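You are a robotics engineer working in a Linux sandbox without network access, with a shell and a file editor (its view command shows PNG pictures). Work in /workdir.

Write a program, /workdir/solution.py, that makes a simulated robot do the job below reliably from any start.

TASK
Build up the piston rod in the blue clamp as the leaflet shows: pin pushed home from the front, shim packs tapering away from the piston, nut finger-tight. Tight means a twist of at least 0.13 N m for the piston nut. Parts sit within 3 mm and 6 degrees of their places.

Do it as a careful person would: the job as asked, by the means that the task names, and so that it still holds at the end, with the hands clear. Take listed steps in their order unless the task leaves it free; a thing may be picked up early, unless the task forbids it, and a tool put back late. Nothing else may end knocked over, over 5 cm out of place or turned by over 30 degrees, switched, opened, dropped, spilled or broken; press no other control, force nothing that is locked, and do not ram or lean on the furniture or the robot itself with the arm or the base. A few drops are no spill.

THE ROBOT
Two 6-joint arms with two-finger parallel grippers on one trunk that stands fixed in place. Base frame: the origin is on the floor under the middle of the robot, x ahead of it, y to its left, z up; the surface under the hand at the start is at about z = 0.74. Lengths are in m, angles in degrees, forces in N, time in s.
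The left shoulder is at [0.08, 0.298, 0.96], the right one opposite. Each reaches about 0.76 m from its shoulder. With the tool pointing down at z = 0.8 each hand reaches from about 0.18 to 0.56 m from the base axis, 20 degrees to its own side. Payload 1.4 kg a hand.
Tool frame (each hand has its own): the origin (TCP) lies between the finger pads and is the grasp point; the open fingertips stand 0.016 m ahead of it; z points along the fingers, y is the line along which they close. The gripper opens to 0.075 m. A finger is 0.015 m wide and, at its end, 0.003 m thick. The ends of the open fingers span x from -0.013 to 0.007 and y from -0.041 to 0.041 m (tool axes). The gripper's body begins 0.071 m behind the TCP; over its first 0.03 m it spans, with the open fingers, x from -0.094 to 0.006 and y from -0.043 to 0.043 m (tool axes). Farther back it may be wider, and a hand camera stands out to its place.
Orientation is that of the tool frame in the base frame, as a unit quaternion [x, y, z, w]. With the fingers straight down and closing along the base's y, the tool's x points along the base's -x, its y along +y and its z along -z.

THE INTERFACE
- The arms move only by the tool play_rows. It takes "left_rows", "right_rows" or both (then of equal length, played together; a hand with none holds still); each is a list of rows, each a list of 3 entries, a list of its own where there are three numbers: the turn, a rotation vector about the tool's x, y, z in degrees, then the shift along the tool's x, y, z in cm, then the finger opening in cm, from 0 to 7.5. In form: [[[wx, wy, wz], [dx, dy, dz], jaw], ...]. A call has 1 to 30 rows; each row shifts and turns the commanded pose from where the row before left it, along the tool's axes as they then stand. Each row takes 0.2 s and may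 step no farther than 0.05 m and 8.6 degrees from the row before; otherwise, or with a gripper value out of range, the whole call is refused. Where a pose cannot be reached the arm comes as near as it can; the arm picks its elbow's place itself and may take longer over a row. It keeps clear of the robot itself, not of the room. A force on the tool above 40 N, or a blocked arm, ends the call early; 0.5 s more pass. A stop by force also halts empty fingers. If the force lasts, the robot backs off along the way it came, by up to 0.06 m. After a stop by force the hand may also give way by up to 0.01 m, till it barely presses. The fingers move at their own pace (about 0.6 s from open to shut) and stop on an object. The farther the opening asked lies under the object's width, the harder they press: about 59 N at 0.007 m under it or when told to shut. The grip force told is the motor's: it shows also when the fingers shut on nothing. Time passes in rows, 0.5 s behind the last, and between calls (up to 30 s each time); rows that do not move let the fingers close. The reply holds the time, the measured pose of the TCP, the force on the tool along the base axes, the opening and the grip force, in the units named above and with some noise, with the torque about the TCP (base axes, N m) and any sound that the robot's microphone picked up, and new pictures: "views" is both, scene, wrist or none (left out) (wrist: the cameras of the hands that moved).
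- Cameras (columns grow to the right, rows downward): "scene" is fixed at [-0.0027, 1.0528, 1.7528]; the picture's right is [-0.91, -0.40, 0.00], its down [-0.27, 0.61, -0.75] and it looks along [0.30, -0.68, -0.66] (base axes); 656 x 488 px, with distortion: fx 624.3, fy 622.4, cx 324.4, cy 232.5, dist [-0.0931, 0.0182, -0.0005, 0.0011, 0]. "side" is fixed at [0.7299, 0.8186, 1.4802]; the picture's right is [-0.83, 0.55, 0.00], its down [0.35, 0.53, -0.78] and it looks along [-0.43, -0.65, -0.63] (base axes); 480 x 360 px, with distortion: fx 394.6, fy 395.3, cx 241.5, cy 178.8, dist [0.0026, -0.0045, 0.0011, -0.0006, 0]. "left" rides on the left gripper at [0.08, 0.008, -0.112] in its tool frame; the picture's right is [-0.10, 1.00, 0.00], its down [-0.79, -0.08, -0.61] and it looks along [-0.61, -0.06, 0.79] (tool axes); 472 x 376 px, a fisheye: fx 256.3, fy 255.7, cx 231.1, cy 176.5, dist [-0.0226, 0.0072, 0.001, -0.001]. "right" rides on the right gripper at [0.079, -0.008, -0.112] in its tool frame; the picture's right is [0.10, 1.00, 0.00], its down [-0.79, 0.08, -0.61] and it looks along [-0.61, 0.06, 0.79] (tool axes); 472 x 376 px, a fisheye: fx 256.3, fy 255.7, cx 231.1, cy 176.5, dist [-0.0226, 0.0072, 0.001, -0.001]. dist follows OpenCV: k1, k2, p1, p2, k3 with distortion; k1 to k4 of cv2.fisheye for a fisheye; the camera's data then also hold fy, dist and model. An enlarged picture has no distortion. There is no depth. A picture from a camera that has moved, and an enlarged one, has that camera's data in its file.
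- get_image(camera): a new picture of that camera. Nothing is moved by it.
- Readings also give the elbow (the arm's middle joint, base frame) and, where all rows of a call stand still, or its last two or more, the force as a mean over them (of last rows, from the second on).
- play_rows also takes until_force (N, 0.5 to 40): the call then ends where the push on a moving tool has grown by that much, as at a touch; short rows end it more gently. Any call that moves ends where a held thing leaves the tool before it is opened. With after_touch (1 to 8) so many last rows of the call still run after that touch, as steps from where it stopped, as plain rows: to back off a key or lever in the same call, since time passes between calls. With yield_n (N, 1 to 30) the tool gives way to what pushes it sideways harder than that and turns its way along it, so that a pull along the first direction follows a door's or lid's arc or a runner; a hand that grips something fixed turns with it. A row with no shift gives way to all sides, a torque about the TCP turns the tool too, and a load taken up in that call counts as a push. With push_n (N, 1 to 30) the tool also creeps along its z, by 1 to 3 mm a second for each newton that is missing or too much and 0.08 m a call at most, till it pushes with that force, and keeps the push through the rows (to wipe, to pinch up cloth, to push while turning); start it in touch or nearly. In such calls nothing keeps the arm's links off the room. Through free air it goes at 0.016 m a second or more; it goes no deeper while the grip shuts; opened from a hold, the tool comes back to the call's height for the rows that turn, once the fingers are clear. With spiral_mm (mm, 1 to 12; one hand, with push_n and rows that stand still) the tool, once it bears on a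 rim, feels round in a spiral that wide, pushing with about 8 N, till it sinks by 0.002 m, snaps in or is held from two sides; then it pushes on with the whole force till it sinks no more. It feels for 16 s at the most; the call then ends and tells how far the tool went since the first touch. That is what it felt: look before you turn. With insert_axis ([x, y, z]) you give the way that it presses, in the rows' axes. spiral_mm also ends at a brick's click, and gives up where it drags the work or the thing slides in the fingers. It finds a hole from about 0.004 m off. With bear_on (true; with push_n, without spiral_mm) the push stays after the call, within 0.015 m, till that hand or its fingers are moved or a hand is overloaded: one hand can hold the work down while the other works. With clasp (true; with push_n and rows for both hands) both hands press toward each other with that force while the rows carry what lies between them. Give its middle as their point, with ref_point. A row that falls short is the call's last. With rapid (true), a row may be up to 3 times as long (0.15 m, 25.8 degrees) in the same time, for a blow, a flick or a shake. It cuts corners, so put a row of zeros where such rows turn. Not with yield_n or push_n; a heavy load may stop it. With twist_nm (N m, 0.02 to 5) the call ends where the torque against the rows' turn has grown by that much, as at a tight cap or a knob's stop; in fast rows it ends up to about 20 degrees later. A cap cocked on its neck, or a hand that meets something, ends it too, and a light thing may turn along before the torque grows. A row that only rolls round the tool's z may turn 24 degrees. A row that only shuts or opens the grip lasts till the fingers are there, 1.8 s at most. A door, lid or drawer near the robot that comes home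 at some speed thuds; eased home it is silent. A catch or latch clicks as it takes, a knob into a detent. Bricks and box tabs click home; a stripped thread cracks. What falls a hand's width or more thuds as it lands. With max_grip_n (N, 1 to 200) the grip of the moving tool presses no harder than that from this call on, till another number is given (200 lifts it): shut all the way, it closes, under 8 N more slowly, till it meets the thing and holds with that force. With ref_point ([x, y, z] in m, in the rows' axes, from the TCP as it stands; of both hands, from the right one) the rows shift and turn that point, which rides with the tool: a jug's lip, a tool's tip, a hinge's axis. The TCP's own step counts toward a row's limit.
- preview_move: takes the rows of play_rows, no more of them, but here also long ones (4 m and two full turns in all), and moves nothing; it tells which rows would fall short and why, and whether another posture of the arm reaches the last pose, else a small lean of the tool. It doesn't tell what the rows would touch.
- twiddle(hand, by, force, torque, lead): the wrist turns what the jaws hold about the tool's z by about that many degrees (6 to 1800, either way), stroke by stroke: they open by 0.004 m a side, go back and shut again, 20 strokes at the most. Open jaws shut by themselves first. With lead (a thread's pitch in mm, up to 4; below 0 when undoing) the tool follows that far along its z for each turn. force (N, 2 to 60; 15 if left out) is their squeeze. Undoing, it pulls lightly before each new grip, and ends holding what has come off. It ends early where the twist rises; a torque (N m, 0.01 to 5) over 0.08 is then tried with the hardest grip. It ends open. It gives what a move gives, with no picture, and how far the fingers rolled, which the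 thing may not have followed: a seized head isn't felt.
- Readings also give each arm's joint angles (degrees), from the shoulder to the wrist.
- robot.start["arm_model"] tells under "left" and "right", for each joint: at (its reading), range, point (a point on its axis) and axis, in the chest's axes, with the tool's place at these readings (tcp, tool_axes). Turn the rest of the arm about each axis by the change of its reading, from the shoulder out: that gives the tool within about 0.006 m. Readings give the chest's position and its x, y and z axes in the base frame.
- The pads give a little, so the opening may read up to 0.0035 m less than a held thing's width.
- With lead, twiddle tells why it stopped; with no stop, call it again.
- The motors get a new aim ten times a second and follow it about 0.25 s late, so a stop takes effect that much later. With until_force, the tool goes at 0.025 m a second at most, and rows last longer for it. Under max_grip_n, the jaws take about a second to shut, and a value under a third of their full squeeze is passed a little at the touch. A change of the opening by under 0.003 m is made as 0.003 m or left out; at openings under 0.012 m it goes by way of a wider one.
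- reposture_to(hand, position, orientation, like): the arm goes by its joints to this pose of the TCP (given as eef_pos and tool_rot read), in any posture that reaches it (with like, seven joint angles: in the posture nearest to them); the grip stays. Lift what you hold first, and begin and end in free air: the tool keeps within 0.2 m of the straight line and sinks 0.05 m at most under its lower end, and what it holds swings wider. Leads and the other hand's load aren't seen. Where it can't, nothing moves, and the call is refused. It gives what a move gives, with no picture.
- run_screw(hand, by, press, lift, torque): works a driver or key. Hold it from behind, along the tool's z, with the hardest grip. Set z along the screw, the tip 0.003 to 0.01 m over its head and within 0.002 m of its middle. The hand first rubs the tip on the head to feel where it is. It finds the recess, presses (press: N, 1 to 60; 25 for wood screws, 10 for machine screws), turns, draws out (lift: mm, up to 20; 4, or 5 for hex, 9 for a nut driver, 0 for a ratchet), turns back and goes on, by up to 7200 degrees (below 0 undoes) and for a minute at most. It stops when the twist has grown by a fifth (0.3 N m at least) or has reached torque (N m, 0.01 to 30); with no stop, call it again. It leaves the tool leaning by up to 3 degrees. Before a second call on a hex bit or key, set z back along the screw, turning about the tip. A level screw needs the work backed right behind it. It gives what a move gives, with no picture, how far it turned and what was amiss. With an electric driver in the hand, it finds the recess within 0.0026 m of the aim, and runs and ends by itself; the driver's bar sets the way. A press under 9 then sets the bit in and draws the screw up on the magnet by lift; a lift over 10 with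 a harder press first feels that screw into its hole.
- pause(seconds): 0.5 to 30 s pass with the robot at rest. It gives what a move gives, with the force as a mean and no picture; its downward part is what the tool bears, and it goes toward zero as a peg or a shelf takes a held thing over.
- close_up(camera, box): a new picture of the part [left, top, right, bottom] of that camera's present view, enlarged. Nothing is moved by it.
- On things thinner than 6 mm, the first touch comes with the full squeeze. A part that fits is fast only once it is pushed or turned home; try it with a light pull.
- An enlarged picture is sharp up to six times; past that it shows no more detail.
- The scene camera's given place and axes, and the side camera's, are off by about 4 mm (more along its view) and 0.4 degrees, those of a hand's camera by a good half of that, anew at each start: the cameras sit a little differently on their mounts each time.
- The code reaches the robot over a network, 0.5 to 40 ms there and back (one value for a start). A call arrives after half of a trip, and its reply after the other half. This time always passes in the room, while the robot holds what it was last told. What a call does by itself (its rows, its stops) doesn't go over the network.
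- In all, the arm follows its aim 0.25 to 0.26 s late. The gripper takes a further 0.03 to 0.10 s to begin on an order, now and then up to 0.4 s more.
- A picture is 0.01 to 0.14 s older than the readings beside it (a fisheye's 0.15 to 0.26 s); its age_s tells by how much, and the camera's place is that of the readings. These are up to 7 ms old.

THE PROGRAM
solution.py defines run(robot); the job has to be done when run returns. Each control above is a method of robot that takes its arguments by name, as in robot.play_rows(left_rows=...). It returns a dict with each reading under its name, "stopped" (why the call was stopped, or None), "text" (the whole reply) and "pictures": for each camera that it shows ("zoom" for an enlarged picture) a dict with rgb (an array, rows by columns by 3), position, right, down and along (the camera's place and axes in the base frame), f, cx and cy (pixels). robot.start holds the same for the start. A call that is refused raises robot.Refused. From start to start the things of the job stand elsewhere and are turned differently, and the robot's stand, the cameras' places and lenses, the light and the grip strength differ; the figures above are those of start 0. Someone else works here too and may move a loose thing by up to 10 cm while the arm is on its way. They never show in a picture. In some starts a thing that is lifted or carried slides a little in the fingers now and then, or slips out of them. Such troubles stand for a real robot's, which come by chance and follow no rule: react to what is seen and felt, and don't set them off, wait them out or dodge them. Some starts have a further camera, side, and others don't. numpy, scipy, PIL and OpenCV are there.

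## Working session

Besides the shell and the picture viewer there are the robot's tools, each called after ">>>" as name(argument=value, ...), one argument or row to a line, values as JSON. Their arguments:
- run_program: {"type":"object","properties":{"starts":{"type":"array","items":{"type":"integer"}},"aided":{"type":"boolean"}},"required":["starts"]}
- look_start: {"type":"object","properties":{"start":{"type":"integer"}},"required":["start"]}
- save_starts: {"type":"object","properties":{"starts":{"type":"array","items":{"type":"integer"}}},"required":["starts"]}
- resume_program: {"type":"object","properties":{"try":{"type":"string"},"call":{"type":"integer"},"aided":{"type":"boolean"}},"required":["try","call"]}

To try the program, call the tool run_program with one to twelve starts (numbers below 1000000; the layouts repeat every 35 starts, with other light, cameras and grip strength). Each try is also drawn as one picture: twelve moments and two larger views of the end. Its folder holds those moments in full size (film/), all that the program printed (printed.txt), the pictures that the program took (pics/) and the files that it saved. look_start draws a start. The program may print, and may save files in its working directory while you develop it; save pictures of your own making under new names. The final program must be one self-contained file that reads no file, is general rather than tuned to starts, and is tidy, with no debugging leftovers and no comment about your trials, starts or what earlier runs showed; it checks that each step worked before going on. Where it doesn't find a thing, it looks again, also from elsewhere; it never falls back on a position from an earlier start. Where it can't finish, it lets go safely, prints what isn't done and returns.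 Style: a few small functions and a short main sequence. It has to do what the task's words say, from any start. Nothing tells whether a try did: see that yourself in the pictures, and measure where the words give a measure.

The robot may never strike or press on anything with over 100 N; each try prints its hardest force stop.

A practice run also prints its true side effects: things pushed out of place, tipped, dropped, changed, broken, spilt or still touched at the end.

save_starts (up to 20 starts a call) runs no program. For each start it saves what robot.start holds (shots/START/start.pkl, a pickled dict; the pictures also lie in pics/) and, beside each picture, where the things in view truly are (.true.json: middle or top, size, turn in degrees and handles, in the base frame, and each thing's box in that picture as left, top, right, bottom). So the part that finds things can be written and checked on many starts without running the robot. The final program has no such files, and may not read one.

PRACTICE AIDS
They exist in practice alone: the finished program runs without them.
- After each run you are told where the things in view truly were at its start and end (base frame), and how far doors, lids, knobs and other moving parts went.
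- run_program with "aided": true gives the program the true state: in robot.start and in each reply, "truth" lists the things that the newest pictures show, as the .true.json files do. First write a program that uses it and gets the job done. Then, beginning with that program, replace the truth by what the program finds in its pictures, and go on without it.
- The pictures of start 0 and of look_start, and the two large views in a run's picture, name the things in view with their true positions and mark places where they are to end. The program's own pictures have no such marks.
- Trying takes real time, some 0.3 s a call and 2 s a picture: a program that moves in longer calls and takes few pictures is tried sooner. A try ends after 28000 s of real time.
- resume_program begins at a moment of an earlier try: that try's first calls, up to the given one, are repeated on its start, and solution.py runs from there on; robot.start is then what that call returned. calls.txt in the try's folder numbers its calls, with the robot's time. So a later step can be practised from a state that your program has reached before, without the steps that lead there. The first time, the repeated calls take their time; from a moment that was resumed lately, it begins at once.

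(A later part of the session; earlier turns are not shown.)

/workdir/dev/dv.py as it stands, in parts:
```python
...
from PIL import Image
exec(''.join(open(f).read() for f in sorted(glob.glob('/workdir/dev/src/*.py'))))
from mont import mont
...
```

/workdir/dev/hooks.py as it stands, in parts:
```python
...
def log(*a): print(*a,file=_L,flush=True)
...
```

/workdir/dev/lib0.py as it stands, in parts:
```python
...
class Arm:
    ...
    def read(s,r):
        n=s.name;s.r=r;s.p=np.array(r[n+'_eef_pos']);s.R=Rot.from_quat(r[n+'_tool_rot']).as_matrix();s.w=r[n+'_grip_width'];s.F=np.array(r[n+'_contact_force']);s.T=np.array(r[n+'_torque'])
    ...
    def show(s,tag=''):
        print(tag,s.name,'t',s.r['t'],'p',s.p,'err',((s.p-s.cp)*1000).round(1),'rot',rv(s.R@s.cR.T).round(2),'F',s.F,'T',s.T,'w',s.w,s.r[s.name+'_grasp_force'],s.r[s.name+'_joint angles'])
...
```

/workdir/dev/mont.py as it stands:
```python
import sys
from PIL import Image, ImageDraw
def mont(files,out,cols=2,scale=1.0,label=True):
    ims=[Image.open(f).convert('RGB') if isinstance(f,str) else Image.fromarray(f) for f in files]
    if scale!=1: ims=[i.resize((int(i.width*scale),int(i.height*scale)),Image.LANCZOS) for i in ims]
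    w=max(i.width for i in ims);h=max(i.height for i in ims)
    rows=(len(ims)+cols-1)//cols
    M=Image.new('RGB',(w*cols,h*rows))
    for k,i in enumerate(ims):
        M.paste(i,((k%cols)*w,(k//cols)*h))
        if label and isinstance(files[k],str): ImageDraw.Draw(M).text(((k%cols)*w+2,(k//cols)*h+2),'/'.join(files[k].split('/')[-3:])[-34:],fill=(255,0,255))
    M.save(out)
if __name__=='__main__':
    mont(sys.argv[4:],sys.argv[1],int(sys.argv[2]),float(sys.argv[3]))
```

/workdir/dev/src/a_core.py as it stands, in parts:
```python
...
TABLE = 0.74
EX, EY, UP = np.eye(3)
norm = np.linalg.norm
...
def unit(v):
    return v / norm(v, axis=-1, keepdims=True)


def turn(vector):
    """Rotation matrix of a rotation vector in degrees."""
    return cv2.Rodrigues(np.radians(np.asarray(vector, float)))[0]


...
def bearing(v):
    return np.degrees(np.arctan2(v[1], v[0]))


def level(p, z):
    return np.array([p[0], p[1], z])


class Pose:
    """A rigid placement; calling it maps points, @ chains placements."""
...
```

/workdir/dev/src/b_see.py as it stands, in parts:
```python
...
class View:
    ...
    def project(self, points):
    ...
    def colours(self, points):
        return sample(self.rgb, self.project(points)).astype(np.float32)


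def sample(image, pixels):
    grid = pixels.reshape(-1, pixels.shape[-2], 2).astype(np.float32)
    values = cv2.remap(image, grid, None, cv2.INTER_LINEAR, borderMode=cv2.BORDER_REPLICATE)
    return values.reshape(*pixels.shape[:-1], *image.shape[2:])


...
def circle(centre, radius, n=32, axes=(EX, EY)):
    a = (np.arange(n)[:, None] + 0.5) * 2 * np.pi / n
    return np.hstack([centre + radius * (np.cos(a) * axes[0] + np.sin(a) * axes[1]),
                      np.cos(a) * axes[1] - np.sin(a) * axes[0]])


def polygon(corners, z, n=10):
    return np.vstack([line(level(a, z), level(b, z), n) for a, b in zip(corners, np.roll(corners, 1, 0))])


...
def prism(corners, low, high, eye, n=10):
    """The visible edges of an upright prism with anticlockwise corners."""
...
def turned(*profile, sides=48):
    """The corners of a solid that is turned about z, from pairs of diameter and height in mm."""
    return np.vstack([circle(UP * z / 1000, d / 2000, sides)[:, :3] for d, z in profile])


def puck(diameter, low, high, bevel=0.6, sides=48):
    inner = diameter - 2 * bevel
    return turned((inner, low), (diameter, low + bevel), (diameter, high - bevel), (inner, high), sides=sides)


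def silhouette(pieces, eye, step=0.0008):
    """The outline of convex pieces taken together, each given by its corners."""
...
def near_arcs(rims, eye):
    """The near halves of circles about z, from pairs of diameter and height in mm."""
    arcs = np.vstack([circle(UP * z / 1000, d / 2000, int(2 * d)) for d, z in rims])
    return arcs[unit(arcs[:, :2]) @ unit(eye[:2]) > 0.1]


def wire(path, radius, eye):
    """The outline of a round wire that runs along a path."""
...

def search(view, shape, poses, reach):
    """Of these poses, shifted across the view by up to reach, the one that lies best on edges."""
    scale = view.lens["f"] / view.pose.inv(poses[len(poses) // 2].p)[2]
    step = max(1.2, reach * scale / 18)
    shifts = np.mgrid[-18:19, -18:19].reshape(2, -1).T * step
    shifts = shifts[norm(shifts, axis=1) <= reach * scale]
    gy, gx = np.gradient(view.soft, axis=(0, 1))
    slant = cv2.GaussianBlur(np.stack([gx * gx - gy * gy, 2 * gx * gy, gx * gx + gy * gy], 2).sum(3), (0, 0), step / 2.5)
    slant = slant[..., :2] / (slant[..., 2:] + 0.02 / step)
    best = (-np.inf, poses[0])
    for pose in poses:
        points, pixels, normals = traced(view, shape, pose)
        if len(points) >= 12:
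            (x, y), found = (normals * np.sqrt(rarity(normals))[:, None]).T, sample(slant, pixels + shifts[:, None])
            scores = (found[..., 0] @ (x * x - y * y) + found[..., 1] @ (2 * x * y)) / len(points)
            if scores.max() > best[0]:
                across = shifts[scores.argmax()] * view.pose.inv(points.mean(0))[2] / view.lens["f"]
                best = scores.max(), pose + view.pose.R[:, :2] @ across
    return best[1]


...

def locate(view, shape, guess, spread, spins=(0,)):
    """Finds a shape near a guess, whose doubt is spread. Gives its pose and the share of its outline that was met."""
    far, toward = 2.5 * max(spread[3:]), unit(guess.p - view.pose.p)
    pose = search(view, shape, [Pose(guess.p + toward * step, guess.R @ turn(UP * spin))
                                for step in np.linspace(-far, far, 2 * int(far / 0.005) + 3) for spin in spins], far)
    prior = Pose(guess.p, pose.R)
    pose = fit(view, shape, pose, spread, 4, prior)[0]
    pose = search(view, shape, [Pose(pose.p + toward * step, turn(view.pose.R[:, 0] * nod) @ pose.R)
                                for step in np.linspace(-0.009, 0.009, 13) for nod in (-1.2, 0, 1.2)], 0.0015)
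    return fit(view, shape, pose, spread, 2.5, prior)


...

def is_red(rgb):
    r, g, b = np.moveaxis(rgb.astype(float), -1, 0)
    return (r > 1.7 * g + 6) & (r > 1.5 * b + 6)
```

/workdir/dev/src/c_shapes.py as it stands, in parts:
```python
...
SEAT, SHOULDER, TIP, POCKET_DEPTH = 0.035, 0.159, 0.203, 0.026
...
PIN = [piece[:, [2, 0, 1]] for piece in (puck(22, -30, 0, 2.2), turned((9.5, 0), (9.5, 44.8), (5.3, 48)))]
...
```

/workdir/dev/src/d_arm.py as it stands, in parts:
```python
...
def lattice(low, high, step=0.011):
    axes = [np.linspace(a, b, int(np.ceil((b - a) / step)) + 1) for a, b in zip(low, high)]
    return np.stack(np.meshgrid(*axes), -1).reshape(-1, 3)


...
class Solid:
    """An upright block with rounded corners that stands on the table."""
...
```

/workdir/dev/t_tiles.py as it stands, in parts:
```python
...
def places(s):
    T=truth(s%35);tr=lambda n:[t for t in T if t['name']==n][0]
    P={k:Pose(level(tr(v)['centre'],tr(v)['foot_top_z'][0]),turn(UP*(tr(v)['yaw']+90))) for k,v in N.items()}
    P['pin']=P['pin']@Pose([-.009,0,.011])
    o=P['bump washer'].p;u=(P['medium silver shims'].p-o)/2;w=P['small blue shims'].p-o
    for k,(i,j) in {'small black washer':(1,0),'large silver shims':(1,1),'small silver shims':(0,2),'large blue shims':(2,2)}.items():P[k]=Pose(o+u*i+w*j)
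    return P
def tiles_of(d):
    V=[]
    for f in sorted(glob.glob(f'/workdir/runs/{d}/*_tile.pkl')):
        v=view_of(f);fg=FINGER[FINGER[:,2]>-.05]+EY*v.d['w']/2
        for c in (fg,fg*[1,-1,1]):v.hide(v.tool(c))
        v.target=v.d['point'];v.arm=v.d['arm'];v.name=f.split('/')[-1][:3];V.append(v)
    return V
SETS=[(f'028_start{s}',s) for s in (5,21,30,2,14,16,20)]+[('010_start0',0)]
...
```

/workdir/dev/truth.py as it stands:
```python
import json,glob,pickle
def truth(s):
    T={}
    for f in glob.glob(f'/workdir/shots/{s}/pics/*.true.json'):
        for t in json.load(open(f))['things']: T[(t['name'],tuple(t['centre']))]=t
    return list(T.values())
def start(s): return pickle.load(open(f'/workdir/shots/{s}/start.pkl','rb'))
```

View /workdir/tmp/a.jpg

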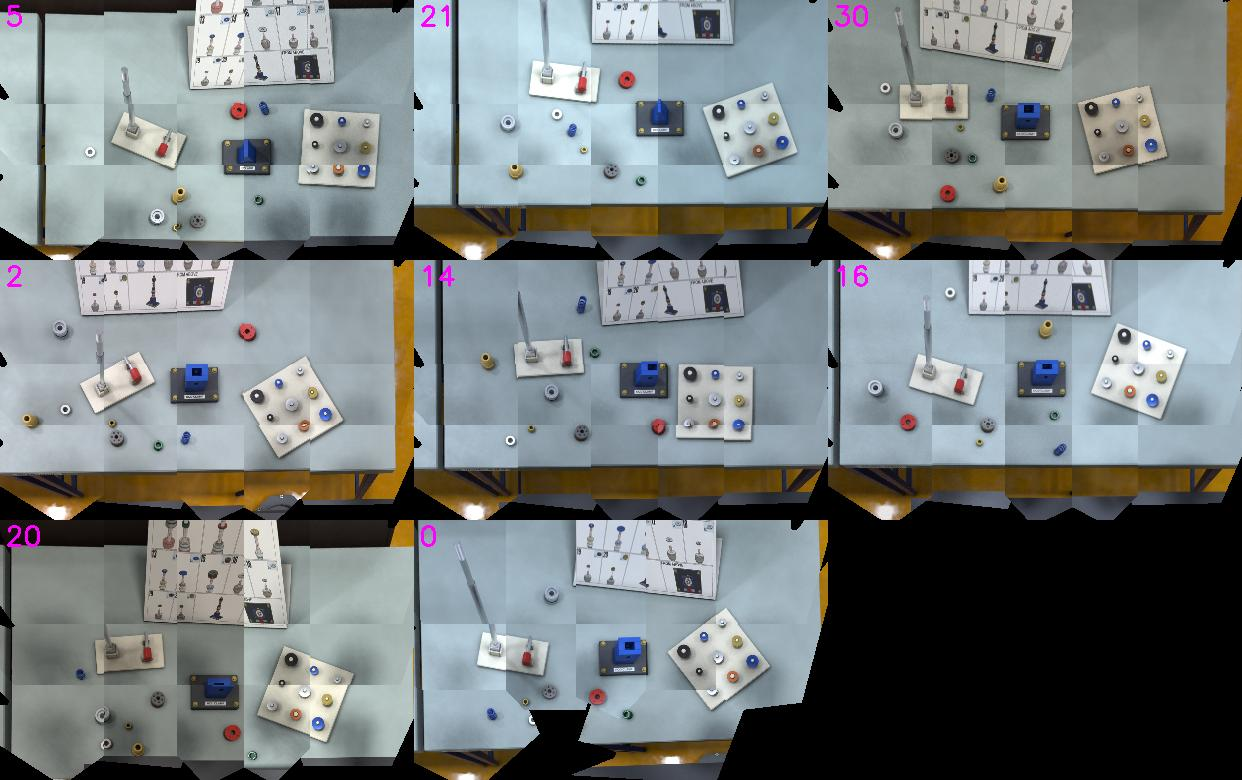

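```bash
cd /workdir/dev; python3 - <<'E'
s=open('src/b_see.py').read()
s=s.replace('''def search(view, shape, poses, reach):''','''def slants(image, blur):
    """The direction of the edges at each pixel, as cosine and sine of twice its angle."""
    gy, gx = np.gradient(image, axis=(0, 1))
    slant = cv2.GaussianBlur(np.stack([gx * gx - gy * gy, 2 * gx * gy, gx * gx + gy * gy], 2).sum(3), (0, 0), blur)
    return slant[..., :2] / (slant[..., 2:] + 0.008 / blur)


def search(view, shape, poses, reach):''')
a=s.index('    gy, gx = np.gradient(view.soft');b=s.index('    best = (-np.inf, poses[0])')
s=s[:a]+'    slant, best = slants(view.soft, step / 2.5), (-np.inf, poses[0])\n'+s[b+len('    best = (-np.inf, poses[0])\n'):]
a=s.index('def locate(');b=s.index('    prior = Pose(guess.p, pose.R)')
s=s[:a]+'''def locate(view, shape, guess, spread, angles=(0,), axis=UP):
    """Finds a shape near a guess, whose doubt is spread, trying it at some angles about an axis of its own.
    Gives its pose and the share of its outline that was met."""
    toward = unit(guess.p - view.pose.p)
    deep = 2.5 * norm(toward @ guess.R * spread[3:])
    pose = search(view, shape, [Pose(guess.p + toward * step, guess.R @ turn(axis * angle)) for angle in angles
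                                for step in np.linspace(-deep, deep, 2 * int(deep / 0.005) + 3)], 2.5 * max(spread[3:]))
'''+s[b:]
s=s.replace('''def is_red(rgb):
    r, g, b = np.moveaxis(rgb.astype(float), -1, 0)
    return (r > 1.7 * g + 6) & (r > 1.5 * b + 6)
''','''def unlikeness(rgb, colour):
    """How far colours lie from a given one; 1 is about what lighting accounts for."""
    r, g, b = np.moveaxis(np.log((rgb + 10.0) / (np.array(colour) + 10.0)), -1, 0)
    tint = 0.1 + 0.12 * np.ptp(np.log(colour))
    return np.sqrt(((r + g + b) / 1.1) ** 2 + ((r - g) / tint) ** 2 + ((b - g) / tint) ** 2)
''')
open('src/b_see.py','w').write(s)
E
cat > src/e_parts.py <<'E'
# ------------------------------------------------------------------- parts

PEG, SOFT = TABLE + 0.022, 8


class Part:
    """A thing to be fitted. Sizes are given in mm; pose is where it was last seen."""

    keyed, spins, all_spins, leans, sunk = False, (0,), (0,), (45, 40, 50, 35, 53, 30, 56, 25, 20), 0.006

    def __init__(self, name, diameter, height, bore, colour, rest=TABLE, squeeze=25, pieces=None, rims=None):
        self.name, self.colour, self.rest, self.squeeze, self.pose = name, colour, rest, squeeze, None
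        self.radius, self.width, self.height = diameter / 2000, diameter / 1000, height / 1000
        self.pieces = pieces or [puck(diameter, 0, height)]
        self.rims = rims or [(diameter, height - 0.6), (diameter - 1.2, height), (bore, height)]
        self.face = np.array([d for d, z in self.rims if z > height - 0.3]) / 2000
        self.crown, self.middle = UP * self.height, UP * self.height / 2

    def shape(self, eye):
        return np.vstack([silhouette(self.pieces, eye), near_arcs(self.rims, eye)])

    def resting(self, eye):
        return self.shape(eye)

    def squeezed(self, width):
        """Its shape between the fingers."""
        squash = np.tile([1, min(1, (width + 0.0006) / self.width) if self.squeeze <= SOFT else 1, 1], 2)
        return lambda eye: self.shape(eye / squash[:3]) * squash

    def off_colour(self, view, pose):
        return unlikeness(view.colours(pose(circle(self.crown, self.face.mean())[:, :3])).mean(0), self.colour)

    @property
    def raised(self):
        return self.pose.p[2] > TABLE + 0.016

    @property
    def hold(self):
        """The point that is taken between the pads."""
        return UP * (0.003 if self.raised else 0.0095 + 0.003 * (self.height > 0.02))

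    def headings(self, outward):
        return outward + np.arange(-110, 111, 10)

    def solids(self):
        return [Solid(self.pose, self.pose.p[2] + self.height, self.radius)]

    def stand(self):
        """What it is kept on."""
        return [Solid(self.pose, PEG + 0.005, 0.01), Solid(self.pose, TABLE + 0.008, 0.056)] if self.raised else []


class Spring(Part):
    spins = all_spins = range(0, 360, 30)
    turns = np.linspace(-2.35, 2.35, 140)
    path = np.c_[9.76 * np.cos(2 * np.pi * turns), 9.76 * np.sin(2 * np.pi * turns),
                 np.interp(turns, [-2.35, -1.47, 1.47, 2.35], [1.3, 2.85, 27.15, 28.7])] / 1000

    def shape(self, eye):
        return wire(self.path, 0.00174, eye)


class Nut(Part):
    keyed, spins, all_spins = True, range(-20, 31, 10), range(0, 60, 10)

    def __init__(self):
        super().__init__("nut", 19.6, 9, (), (160, 140, 72), pieces=[puck(19.6, 0, 9, 0.9, 6)], rims=[(17, 9), (10, 9)])
        self.width = 0.017

    def shape(self, eye):
        corners = circle(np.zeros(3), 0.001, 6)[:, :2]
        flanks = prism(9.8 * corners, 0.00085, 0.00815, eye, 9)
        flanks = flanks[(flanks[:, 2] < 0.008) | (flanks[:, :2] @ eye[:2] > 0)]
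        return np.vstack([flanks, polygon(8.83 * corners, 0.009, 8), polygon(6.08 * corners, 0.009, 5)])

    def headings(self, outward):
        return bearing(self.pose.R[:, 0]) + np.arange(-150, 151, 60)


class Rod(Part):
    keyed, spins, leans, hold, sunk = True, (-6, -3, 0, 3, 6), (57, 55, 60), UP * 0.066, 0.02
    shape, resting = staticmethod(eye_shape), staticmethod(stand_shape)

    def __init__(self):
        pieces = [turned(*[(18, z) for z in range(0, 205, 12)], sides=6)]
        super().__init__("rod", 14, 204, 0, None, TABLE + 0.01, squeeze=200, pieces=pieces)
        self.middle = UP * 0.025

    def off_colour(self, view, pose):
        return 0

    def headings(self, outward):
        return bearing(self.pose.R[:, 0]) + np.arange(-180, 180, 10)

    def solids(self):
        return [Solid(self.pose, self.pose.p[2] + TIP, 0.007)]


class Pin(Part):
    keyed, spins, all_spins, leans = True, (-6, -3, 0, 3, 6), range(-90, 91, 8), (38, 42, 46)
    hold, socket = np.array([-0.023, 0, 0.003]), Pose([0.009, 0.1, -0.022])
    shape = staticmethod(pin_shape)

    def __init__(self):
        super().__init__("pin", 22, 22, 0, (175, 55, 55), TABLE + 0.032, squeeze=200, pieces=PIN, rims=[(1, 22), (16, 22)])
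        self.crown, self.middle = np.array([-0.015, 0, 0.009]), EX * 0.005

    def headings(self, outward):
        return [bearing(self.pose.R[:, 0])]

    def solids(self):
        return [Solid(self.pose @ Pose(EX * 0.009), self.pose.p[2] + 0.011, half=(0.04, 0.012))]

    def stand(self):
        return [Solid(self.pose @ Pose([0.009, 0.05, 0]), TABLE + 0.011, half=(0.05, 0.1)),
                Solid(self.pose @ self.socket, TABLE + 0.028, half=(0.015, 0.017)),
                Solid(self.pose @ Pose(EX * 0.005), TABLE + 0.026, half=(0.022, 0.012))] if self.raised else []


def shims(name, diameter, colour):
    return Part(name, diameter, 2, (), colour, PEG, pieces=[puck(diameter, 0, 1.75, 0)], rims=[(diameter, 1.75), (9.9, 1.75)])


def rings():
    """What goes on the rod, in the leaflet's order."""
    black, blue, silver = (46, 49, 54), (50, 82, 175), (175, 185, 202)
    return [Part("bump washer", 38, 3, 15.9, black, PEG),
            Part("bump rubber", 36, 30, (), (205, 178, 118), squeeze=SOFT,
                 rims=[(36, 11.4), (31.3, 12), (23, 30), (15.8, 30)],
                 pieces=[puck(36, 0, 11.9), turned((31.3, 12), (24.1, 29.4), (22.9, 30))]),
            Part("end cover", 46, 12, 15.9, (178, 64, 64), pieces=[turned((41.8, 0), (43, 0.6), (46, 11.4), (44.8, 12))]),
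            Part("seal head", 40, 22, (), silver, rims=[(28.6, 22), (38.8, 22), (40, 11.45), (40.7, 8.1)],
                 pieces=[puck(40, 0, 22), puck(40.7, 8.1, 11.4, 0.1)]),
            Part("rod seal", 26, 9, 16.5, (90, 125, 116), squeeze=SOFT),
            Part("seal keeper", 32, 3, 15.9, (182, 110, 67), PEG),
            Spring("spring", 23, 30, 16, (70, 95, 155), squeeze=15),
            Part("spring collar", 28, 9, 15.9, (222, 225, 230)),
            Part("stop plate", 30, 4, 11.3, (160, 146, 86), PEG),
            shims("small blue shims", 23, blue),
            shims("large blue shims", 35, blue),
            Part("piston", 40, 14, (), (90, 94, 102), rims=[(11.5, 14), (38.8, 14), (40.3, 3.1), (40.3, 11.1)]),
            shims("large silver shims", 35, silver),
            shims("medium silver shims", 28, silver),
            shims("small silver shims", 21, silver),
            Part("nut washer", 19, 4, 11, black, PEG)]


E
cat > src/f_find.py <<'E'
# ----------------------------------------------------------------- finding

TILE, CELL = 0.16, 0.0012


def likely_spots(view, parts, z):
    """For each of some parts whose tops lie at the height z, the spot in a view where a ring of its
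    size and colour is most likely, as rows of likelihood, part and spot."""
    points = lattice(level(view.target - TILE, z), level(view.target + TILE, z), CELL)
    points = points.reshape(int(np.sqrt(len(points))), -1, 3)
    pixels = view.project(points)
    soft, seen = sample(view.soft, pixels), cv2.erode(sample(view.clear, pixels), np.ones((15, 15)))
    slant, (y, x) = slants(soft, 0.6), np.mgrid[-21:22, -21:22] * CELL + 1e-9
    r = np.hypot(x, y)
    for part in parts:
        rims = sum(np.exp(-((r - radius) / CELL) ** 2) for radius in part.face)
        face = abs(r - part.face.mean()) < np.ptp(part.face) * 0.4
        edges = sum(cv2.filter2D(slant[..., k], -1, rims * way / r ** 2 / rims.sum()) for k, way in enumerate((x * x - y * y, 2 * x * y)))
        score = edges - 0.12 * unlikeness(cv2.filter2D(soft ** 2 - 4, -1, face / face.sum()), part.colour) - 9.0 * (seen == 0)
        best = np.unravel_index(score.argmax(), score.shape)
        yield score[best], part, points[best]


def find_parts(views, parts, dropped=()):
    """The poses of those parts that the views show. A dropped part is sought on the table, too."""
    kinds = [(part, rest) for part in parts for rest in {part.rest} | ({TABLE} if part in dropped else set())]
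    sightings = []
    for part, rest in kinds:
        spots = [(*spot, view) for view in views for spot in likely_spots(view, [part], rest + part.crown[2])]
        for likelihood, _, spot, view in sorted(spots, key=lambda row: -row[0])[:3]:
            doubt = 0.002 + 0.5 * norm(part.crown[:2])
            pose, share = locate(view, part.resting, Pose(level(spot, rest)), [0.7, 0.7, 8, doubt, doubt, 0.003], part.all_spins)
            sightings.append((share + max(likelihood, 0) - 0.1 * part.off_colour(view, pose), part, pose))
            #~ DEBUG.append((part.name,view.name,likelihood,share,part.off_colour(view,pose),pose))
    found = {}
    for score, part, pose in sorted(sightings, key=lambda row: -row[0]):
        if score > 0.6 and part not in found and all(norm((pose.p - other.p)[:2]) > 0.016 for other in found.values()):
            found[part] = pose
    return found


E
sed -i "s/^exec(''.join(open(f).read() for f in sorted(glob.glob('\/workdir\/dev\/src\/\*.py'))))/DEBUG=[]\ndef log(*a):pass\ndef fmt(P): return str((P.p*1000).round(1))+str(turn_of(P.R).round(1))\nexec(''.join(open(f).read() for f in sorted(glob.glob('\/workdir\/dev\/src\/*.py'))).replace('#~ ',''))/" dv.py; head -8 dv.py
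cat > t_find.py <<'E'
from t_tiles import *
for d,s in SETS:
    if len(sys.argv)>1 and str(s) not in sys.argv[1:]:continue
    V=tiles_of(d);P=places(s);parts=[Pin(),Nut()]+rings();DEBUG.clear();t=time.time()
    F=find_parts(V,parts);print('== start',s,'t %.1f'%(time.time()-t))
    for p in parts:
        ref=P[p.name].p if p.name in P else F[p].p if p in F else UP*0
        rows=[(norm((r[5].p-ref)[:2])<.022,r) for r in DEBUG if r[0]==p.name]
        sc=lambda r:r[3]+max(r[2],0)-.1*r[4]
        T=[r for ok,r in rows if ok];W=[r for ok,r in rows if not ok]
        f=lambda R:'%.2f(l%.2f s%.2f c%.1f)'%(sc(max(R,key=sc)),*max(R,key=sc)[2:5]) if R else '-'
        if not T or sc(max(T,key=sc))<1.25 or (W and sc(max(W,key=sc))>.75) or p.name in('pin','nut'):print('  %-20s'%p.name,'true',f(T),'false',f(W),p in F and (((F[p].p-ref)*1e3).round(),round(bearing(F[p].R[:,0])-bearing(P[p.name].R[:,0]),1) if p.name=='pin' else F[p].p.round(3) if p.name=='nut' else ''))
E
python3 t_find.py
```

```text
import glob,pickle,sys,time
from PIL import Image
DEBUG=[]
def log(*a):pass
def fmt(P): return str((P.p*1000).round(1))+str(turn_of(P.R).round(1))
exec(''.join(open(f).read() for f in sorted(glob.glob('/workdir/dev/src/*.py'))).replace('#~ ',''))
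from mont import mont
np.set_printoptions(precision=4,suppress=True,linewidth=200)
== start 5 t 14.1
  pin                  true - false 1.17(l0.57 s0.62 c0.2) (array([-26.,   8.,   3.]), np.float64(0.0))
  nut                  true 1.18(l0.78 s0.48 c0.8) false 1.06(l0.69 s0.50 c1.4) (array([0., 0., 0.]), array([0.321, 0.179, 0.741]))
  bump rubber          true 1.78(l0.89 s0.95 c0.6) false 0.76(l0.65 s0.37 c2.6) (array([-9.,  3., -3.]), '')
  seal head            true 1.63(l0.86 s0.85 c0.8) false 0.85(l0.73 s0.20 c0.8) (array([-8.,  4., -3.]), '')
  rod seal             true 1.77(l0.89 s0.96 c0.7) false 0.77(l0.63 s0.35 c2.1) (array([-4.,  1., -0.]), '')
  spring               true 1.53(l0.77 s0.78 c0.2) false 1.08(l0.80 s0.49 c2.1) (array([ 2., -3., -1.]), '')
  stop plate           true 1.58(l0.75 s0.89 c0.5) false 1.15(l0.64 s0.55 c0.5) (array([-5., -5., -1.]), '')
  small blue shims     true 1.66(l0.79 s0.96 c0.9) false 1.01(l0.59 s0.55 c1.3) (array([-1., -7., -2.]), '')
  large blue shims     true 1.80(l0.87 s0.99 c0.6) false 0.85(l0.49 s0.68 c3.2) (array([ 0., -6., -3.]), '')
  piston               true 1.60(l0.77 s0.90 c0.7) false 1.20(l0.77 s0.57 c1.4) (array([-3.,  1.,  2.]), '')
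  large silver shims   true - false 1.23(l0.84 s0.44 c0.5) False
  medium silver shims  true - false 1.33(l0.83 s0.61 c1.2) False
  small silver shims   true - false 1.28(l0.83 s0.54 c0.9) False
== start 21 t 14.7
  pin                  true 1.43(l0.59 s0.95 c1.0) false 1.01(l0.68 s0.41 c0.8) (array([ 9.,  6., -2.]), np.float64(0.2))
  nut                  true 1.32(l0.86 s0.53 c0.7) false - (array([0., 0., 0.]), array([0.403, 0.418, 0.741]))
  seal head            true 1.67(l0.87 s0.85 c0.6) false 0.83(l0.74 s0.16 c0.7) False
  seal keeper          true 1.70(l0.84 s0.93 c0.8) false 1.00(l0.62 s0.58 c2.0) (array([14.,  0., -4.]), '')
  spring               true 1.45(l0.73 s0.82 c1.0) false 1.10(l0.85 s0.39 c1.4) (array([ 8.,  6., -1.]), '')
  spring collar        true 1.68(l0.91 s0.81 c0.4) false 1.33(l0.79 s0.61 c0.7) (array([6., 6., 3.]), '')
  stop plate           true 1.63(l0.82 s0.85 c0.4) false 1.30(l0.73 s0.65 c0.8) (array([13.,  1., -2.]), '')
  small blue shims     true 1.74(l0.85 s0.93 c0.5) false 1.00(l0.56 s0.58 c1.4) (array([15.,  2., -3.]), '')
  large blue shims     true 1.78(l0.88 s0.96 c0.6) false 0.90(l0.55 s0.64 c2.9) (array([16.,  1., -5.]), '')
  piston               true 1.57(l0.81 s0.79 c0.3) false 1.22(l0.77 s0.60 c1.5) (array([11.,  4.,  1.]), '')
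  large silver shims   true - false 1.33(l0.87 s0.50 c0.4) False
  medium silver shims  true - false 1.70(l0.81 s0.93 c0.4) (array([118., 683.,   3.]), '')
  small silver shims   true - false 1.47(l0.82 s0.70 c0.6) False
  nut washer           true 1.44(l0.83 s0.66 c0.5) false 0.89(l0.76 s0.26 c1.4) (array([0., 0., 0.]), '')
== start 30 t 15.0
  pin                  true 1.05(l0.44 s0.66 c0.5) false 0.79(l0.56 s0.34 c1.2) (array([-9.,  1.,  1.]), np.float64(-1.6))
  nut                  true 1.55(l0.74 s0.88 c0.7) false 1.18(l0.74 s0.54 c1.1) (array([0., 0., 0.]), array([0.515, 0.324, 0.74 ]))
  bump washer          true 1.56(l0.79 s0.87 c1.0) false 1.19(l0.59 s0.86 c2.7) (array([-5., -6., -2.]), '')
  rod seal             true 1.70(l0.79 s0.97 c0.6) false 0.83(l0.63 s0.47 c2.8) (array([-2.,  1., -1.]), '')
  spring               true 1.30(l0.67 s0.69 c0.6) false 1.02(l0.81 s0.44 c2.2) (array([2., 2., 0.]), '')
  spring collar        true 1.72(l0.93 s0.84 c0.4) false 1.14(l0.63 s0.56 c0.6) (array([-2.,  3.,  0.]), '')
  stop plate           true 1.61(l0.80 s0.89 c0.8) false 1.01(l0.63 s0.48 c1.1) (array([-10.,  -5.,  -3.]), '')
  small blue shims     true 1.66(l0.81 s0.92 c0.7) false 0.91(l0.55 s0.52 c1.6) (array([-4., -6., -3.]), '')
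  piston               true 1.54(l0.78 s0.88 c1.2) false 1.42(l0.76 s0.78 c1.1) (array([-1.,  1., -2.]), '')
  large silver shims   true 1.50(l0.62 s0.99 c1.1) false 1.19(l0.68 s0.62 c1.1) (array([-5., -4., -2.]), '')
  medium silver shims  true 1.51(l0.65 s1.00 c1.3) false 1.46(l0.84 s0.74 c1.1) (array([-4., -4., -2.]), '')
  small silver shims   true 1.42(l0.60 s0.92 c0.9) false 1.24(l0.82 s0.52 c1.0) (array([-9., -6., -1.]), '')
  nut washer           true 1.41(l0.75 s0.79 c1.3) false 1.20(l0.68 s0.74 c2.2) (array([0., 0., 0.]), '')
== start 2 t 15.6
  pin                  true - false 1.03(l0.70 s0.45 c1.3) (array([ 111., -317.,    1.]), np.float64(-2.5))
  nut                  true 1.47(l0.77 s0.79 c0.8) false 1.26(l0.82 s0.52 c0.8) (array([0., 0., 0.]), array([0.409, 0.384, 0.74 ]))
  bump washer          true 1.67(l0.83 s0.92 c0.8) false 1.02(l0.52 s0.81 c3.0) (array([-7.,  5., -3.]), '')
  bump rubber          true 1.82(l0.89 s0.97 c0.5) false 0.81(l0.59 s0.41 c1.9) (array([-17.,  10.,   0.]), '')
  seal head            true 1.69(l0.83 s0.90 c0.4) false 0.89(l0.75 s0.23 c0.9) (array([-13.,  14.,   0.]), '')
  rod seal             true 1.67(l0.86 s0.91 c1.0) false 0.90(l0.60 s0.61 c3.1) (array([-13.,   7.,   1.]), '')
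  spring               true 1.45(l0.72 s0.78 c0.5) false 1.04(l0.82 s0.41 c1.9) (array([-10.,   4.,   0.]), '')
  spring collar        true 1.74(l0.94 s0.83 c0.3) false 1.37(l0.76 s0.65 c0.3) (array([-14.,  10.,  -2.]), '')
  stop plate           true 1.74(l0.88 s0.90 c0.4) false 1.17(l0.65 s0.76 c2.4) (array([-10.,   2.,  -2.]), '')
  small blue shims     true 1.74(l0.79 s0.98 c0.3) false 1.26(l0.53 s0.77 c0.5) (array([-7.,  5., -2.]), '')
  piston               true 1.63(l0.78 s0.91 c0.7) false 1.49(l0.83 s0.75 c0.9) (array([-14.,   7.,   0.]), '')
  large silver shims   true 1.70(l0.75 s1.00 c0.5) false 1.50(l0.81 s0.73 c0.4) (array([-6.,  4., -2.]), '')
  medium silver shims  true 1.76(l0.82 s1.00 c0.6) false 1.37(l0.83 s0.66 c1.2) (array([-5.,  3., -4.]), '')
  small silver shims   true - false 1.37(l0.73 s0.76 c1.2) (array([-129.,  706.,    1.]), '')
  nut washer           true 1.69(l0.85 s0.88 c0.5) false 0.77(l0.68 s0.33 c2.3) (array([0., 0., 0.]), '')
== start 14 t 15.4
  pin                  true - false 0.96(l0.54 s0.47 c0.6) (array([-200., -297.,    0.]), np.float64(-29.8))
  nut                  true 1.47(l0.73 s0.83 c0.8) false 1.22(l0.80 s0.54 c1.1) (array([0., 0., 0.]), array([0.393, 0.371, 0.741]))
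  bump washer          true 1.74(l0.89 s0.88 c0.3) false 1.30(l0.64 s0.79 c1.2) (array([ 7.,  0., -3.]), '')
  bump rubber          true 1.85(l0.90 s0.97 c0.2) false 0.86(l0.66 s0.26 c0.6) (array([-3.,  5., -2.]), '')
  seal head            true 1.69(l0.86 s0.87 c0.4) false 0.84(l0.77 s0.15 c0.8) (array([ 3.,  4., -3.]), '')
  spring               true - false 1.11(l0.84 s0.47 c1.9) False
  spring collar        true 1.79(l0.95 s0.86 c0.2) false 1.33(l0.71 s0.76 c1.4) (array([ 1.,  1., -1.]), '')
  stop plate           true 1.74(l0.89 s0.85 c0.0) false 1.15(l0.64 s0.75 c2.3) (array([ 6., -3., -3.]), '')
  large blue shims     true 1.90(l0.92 s0.99 c0.1) false 0.89(l0.52 s0.68 c3.1) (array([ 7., -2., -6.]), '')
  large silver shims   true 1.77(l0.80 s0.99 c0.2) false 1.44(l0.78 s0.72 c0.6) (array([ 8.,  0., -2.]), '')
  medium silver shims  true 1.72(l0.78 s0.97 c0.2) false 1.33(l0.88 s0.53 c0.8) (array([ 7., -0., -2.]), '')
  small silver shims   true - false 1.31(l0.89 s0.46 c0.4) False
  nut washer           true 1.60(l0.88 s0.76 c0.5) false 1.24(l0.70 s0.74 c2.0) (array([0., 0., 0.]), '')
== start 16 t 15.2
  pin                  true 1.34(l0.46 s0.91 c0.2) false 0.95(l0.61 s0.39 c0.5) (array([11.,  4., -3.]), np.float64(-0.2))
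  nut                  true 1.31(l0.67 s0.78 c1.4) false 1.15(l0.80 s0.46 c1.1) (array([0., 0., 0.]), array([0.349, 0.267, 0.74 ]))
  bump washer          true 1.62(l0.87 s0.81 c0.5) false 1.06(l0.56 s0.81 c3.1) (array([12., -2., -3.]), '')
  bump rubber          true 1.86(l0.89 s0.98 c0.2) false 0.84(l0.65 s0.37 c1.8) (array([12.,  4., -1.]), '')
  seal keeper          true 1.65(l0.87 s0.82 c0.4) false 0.88(l0.57 s0.50 c1.9) (array([10., -0., -4.]), '')
  spring               true - false 1.00(l0.82 s0.40 c2.2) False
  spring collar        true 1.83(l0.95 s0.91 c0.3) false 1.42(l0.79 s0.72 c1.0) (array([8., 6., 1.]), '')
  stop plate           true 1.72(l0.88 s0.87 c0.3) false 1.16(l0.67 s0.71 c2.2) (array([11., -3., -3.]), '')
  large blue shims     true 1.80(l0.86 s0.99 c0.5) false 0.82(l0.53 s0.58 c2.9) (array([10., -3., -6.]), '')
  piston               true 1.61(l0.82 s0.83 c0.3) false 1.23(l0.80 s0.55 c1.3) (array([ 9.,  3., -1.]), '')
  large silver shims   true 1.65(l0.75 s0.92 c0.2) false 1.39(l0.91 s0.49 c0.1) (array([ 7., -4., -1.]), '')
  medium silver shims  true 1.60(l0.72 s0.91 c0.3) false 1.52(l0.84 s0.68 c0.1) (array([ 8., -1., -0.]), '')
  small silver shims   true - false 1.45(l0.82 s0.70 c0.8) (array([179., 657.,   1.]), '')
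  nut washer           true 1.41(l0.87 s0.56 c0.2) false 0.99(l0.66 s0.59 c2.5) (array([0., 0., 0.]), '')
== start 20 t 15.1
  pin                  true 1.02(l0.52 s0.56 c0.7) false 0.87(l0.53 s0.39 c0.6) (array([-14.,   2.,   3.]), np.float64(0.2))
  nut                  true 1.38(l0.67 s0.83 c1.1) false 1.01(l0.67 s0.53 c1.9) (array([0., 0., 0.]), array([0.28 , 0.336, 0.741]))
  bump washer          true 1.60(l0.83 s0.86 c0.9) false 1.26(l0.64 s0.84 c2.2) (array([ 1., -2., -6.]), '')
  bump rubber          true 1.49(l0.73 s0.93 c1.7) false 0.82(l0.69 s0.35 c2.2) (array([-1.,  3., -1.]), '')
  seal head            true 1.64(l0.83 s0.90 c0.9) false 0.76(l0.67 s0.27 c1.9) (array([-6.,  6., -4.]), '')
  rod seal             true 1.65(l0.79 s0.96 c1.0) false 0.85(l0.65 s0.45 c2.5) (array([ 1., -0.,  1.]), '')
  seal keeper          true 1.82(l0.92 s0.93 c0.2) false 1.24(l0.59 s0.82 c1.7) (array([-1., -1., -2.]), '')
  spring               true - false 1.12(l0.84 s0.52 c2.4) (array([  -8., -694.,    5.]), '')
  stop plate           true 1.64(l0.82 s0.88 c0.6) false 1.25(l0.64 s0.86 c2.4) (array([-6., -2., -2.]), '')
  piston               true 1.40(l0.74 s0.79 c1.2) false 1.47(l0.77 s0.79 c0.8) (array([-0.,  6.,  1.]), '')
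  large silver shims   true 1.64(l0.73 s1.00 c0.9) false 1.14(l0.77 s0.48 c1.1) (array([-0.,  0., -2.]), '')
  medium silver shims  true 1.46(l0.63 s0.92 c0.8) false 1.24(l0.77 s0.59 c1.3) (array([-1., -0., -2.]), '')
  small silver shims   true 1.55(l0.63 s0.99 c0.6) false 0.96(l0.74 s0.36 c1.4) (array([-8., -1., -1.]), '')
  nut washer           true 1.61(l0.79 s0.88 c0.7) false 1.28(l0.75 s0.70 c1.7) (array([0., 0., 0.]), '')
== start 0 t 12.7
  pin                  true 1.19(l0.33 s0.92 c0.6) false 0.68(l0.48 s0.32 c1.3) (array([-7., 19., -2.]), np.float64(1.0))
  nut                  true 1.44(l0.74 s0.79 c0.9) false 1.04(l0.61 s0.59 c1.6) (array([0., 0., 0.]), array([0.353, 0.386, 0.741]))
  bump washer          true 1.77(l0.92 s0.88 c0.2) false 1.22(l0.56 s0.82 c1.6) (array([ 9., 13., -4.]), '')
  bump rubber          true - false 0.73(l0.54 s0.26 c0.7) False
  seal head            true - false 1.45(l0.73 s0.75 c0.3) (array([-5., 25., -2.]), '')
  rod seal             true - false 0.99(l0.55 s0.65 c2.2) False
  spring               true 1.44(l0.81 s0.70 c0.6) false 1.10(l0.83 s0.47 c2.0) (array([-14.,  13.,   0.]), '')
  spring collar        true - false 1.29(l0.75 s0.56 c0.3) False
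  large blue shims     true 1.76(l0.87 s0.96 c0.7) false 0.79(l0.48 s0.62 c3.1) (array([14., 12., -4.]), '')
  piston               true 1.63(l0.85 s0.79 c0.1) false 1.24(l0.76 s0.65 c1.6) (array([-6., 15.,  2.]), '')
  large silver shims   true 1.76(l0.79 s1.00 c0.2) false 1.34(l0.78 s0.62 c0.5) (array([13., 12., -2.]), '')
  medium silver shims  true 1.81(l0.83 s0.99 c0.1) false 1.32(l0.73 s0.64 c0.5) (array([13.,  9., -3.]), '')
  small silver shims   true 1.64(l0.72 s0.94 c0.1) false 1.34(l0.73 s0.72 c1.2) (array([14., 13., -1.]), '')
  nut washer           true 1.65(l0.86 s0.85 c0.6) false 0.89(l0.64 s0.47 c2.2) (array([0., 0., 0.]), '')
```

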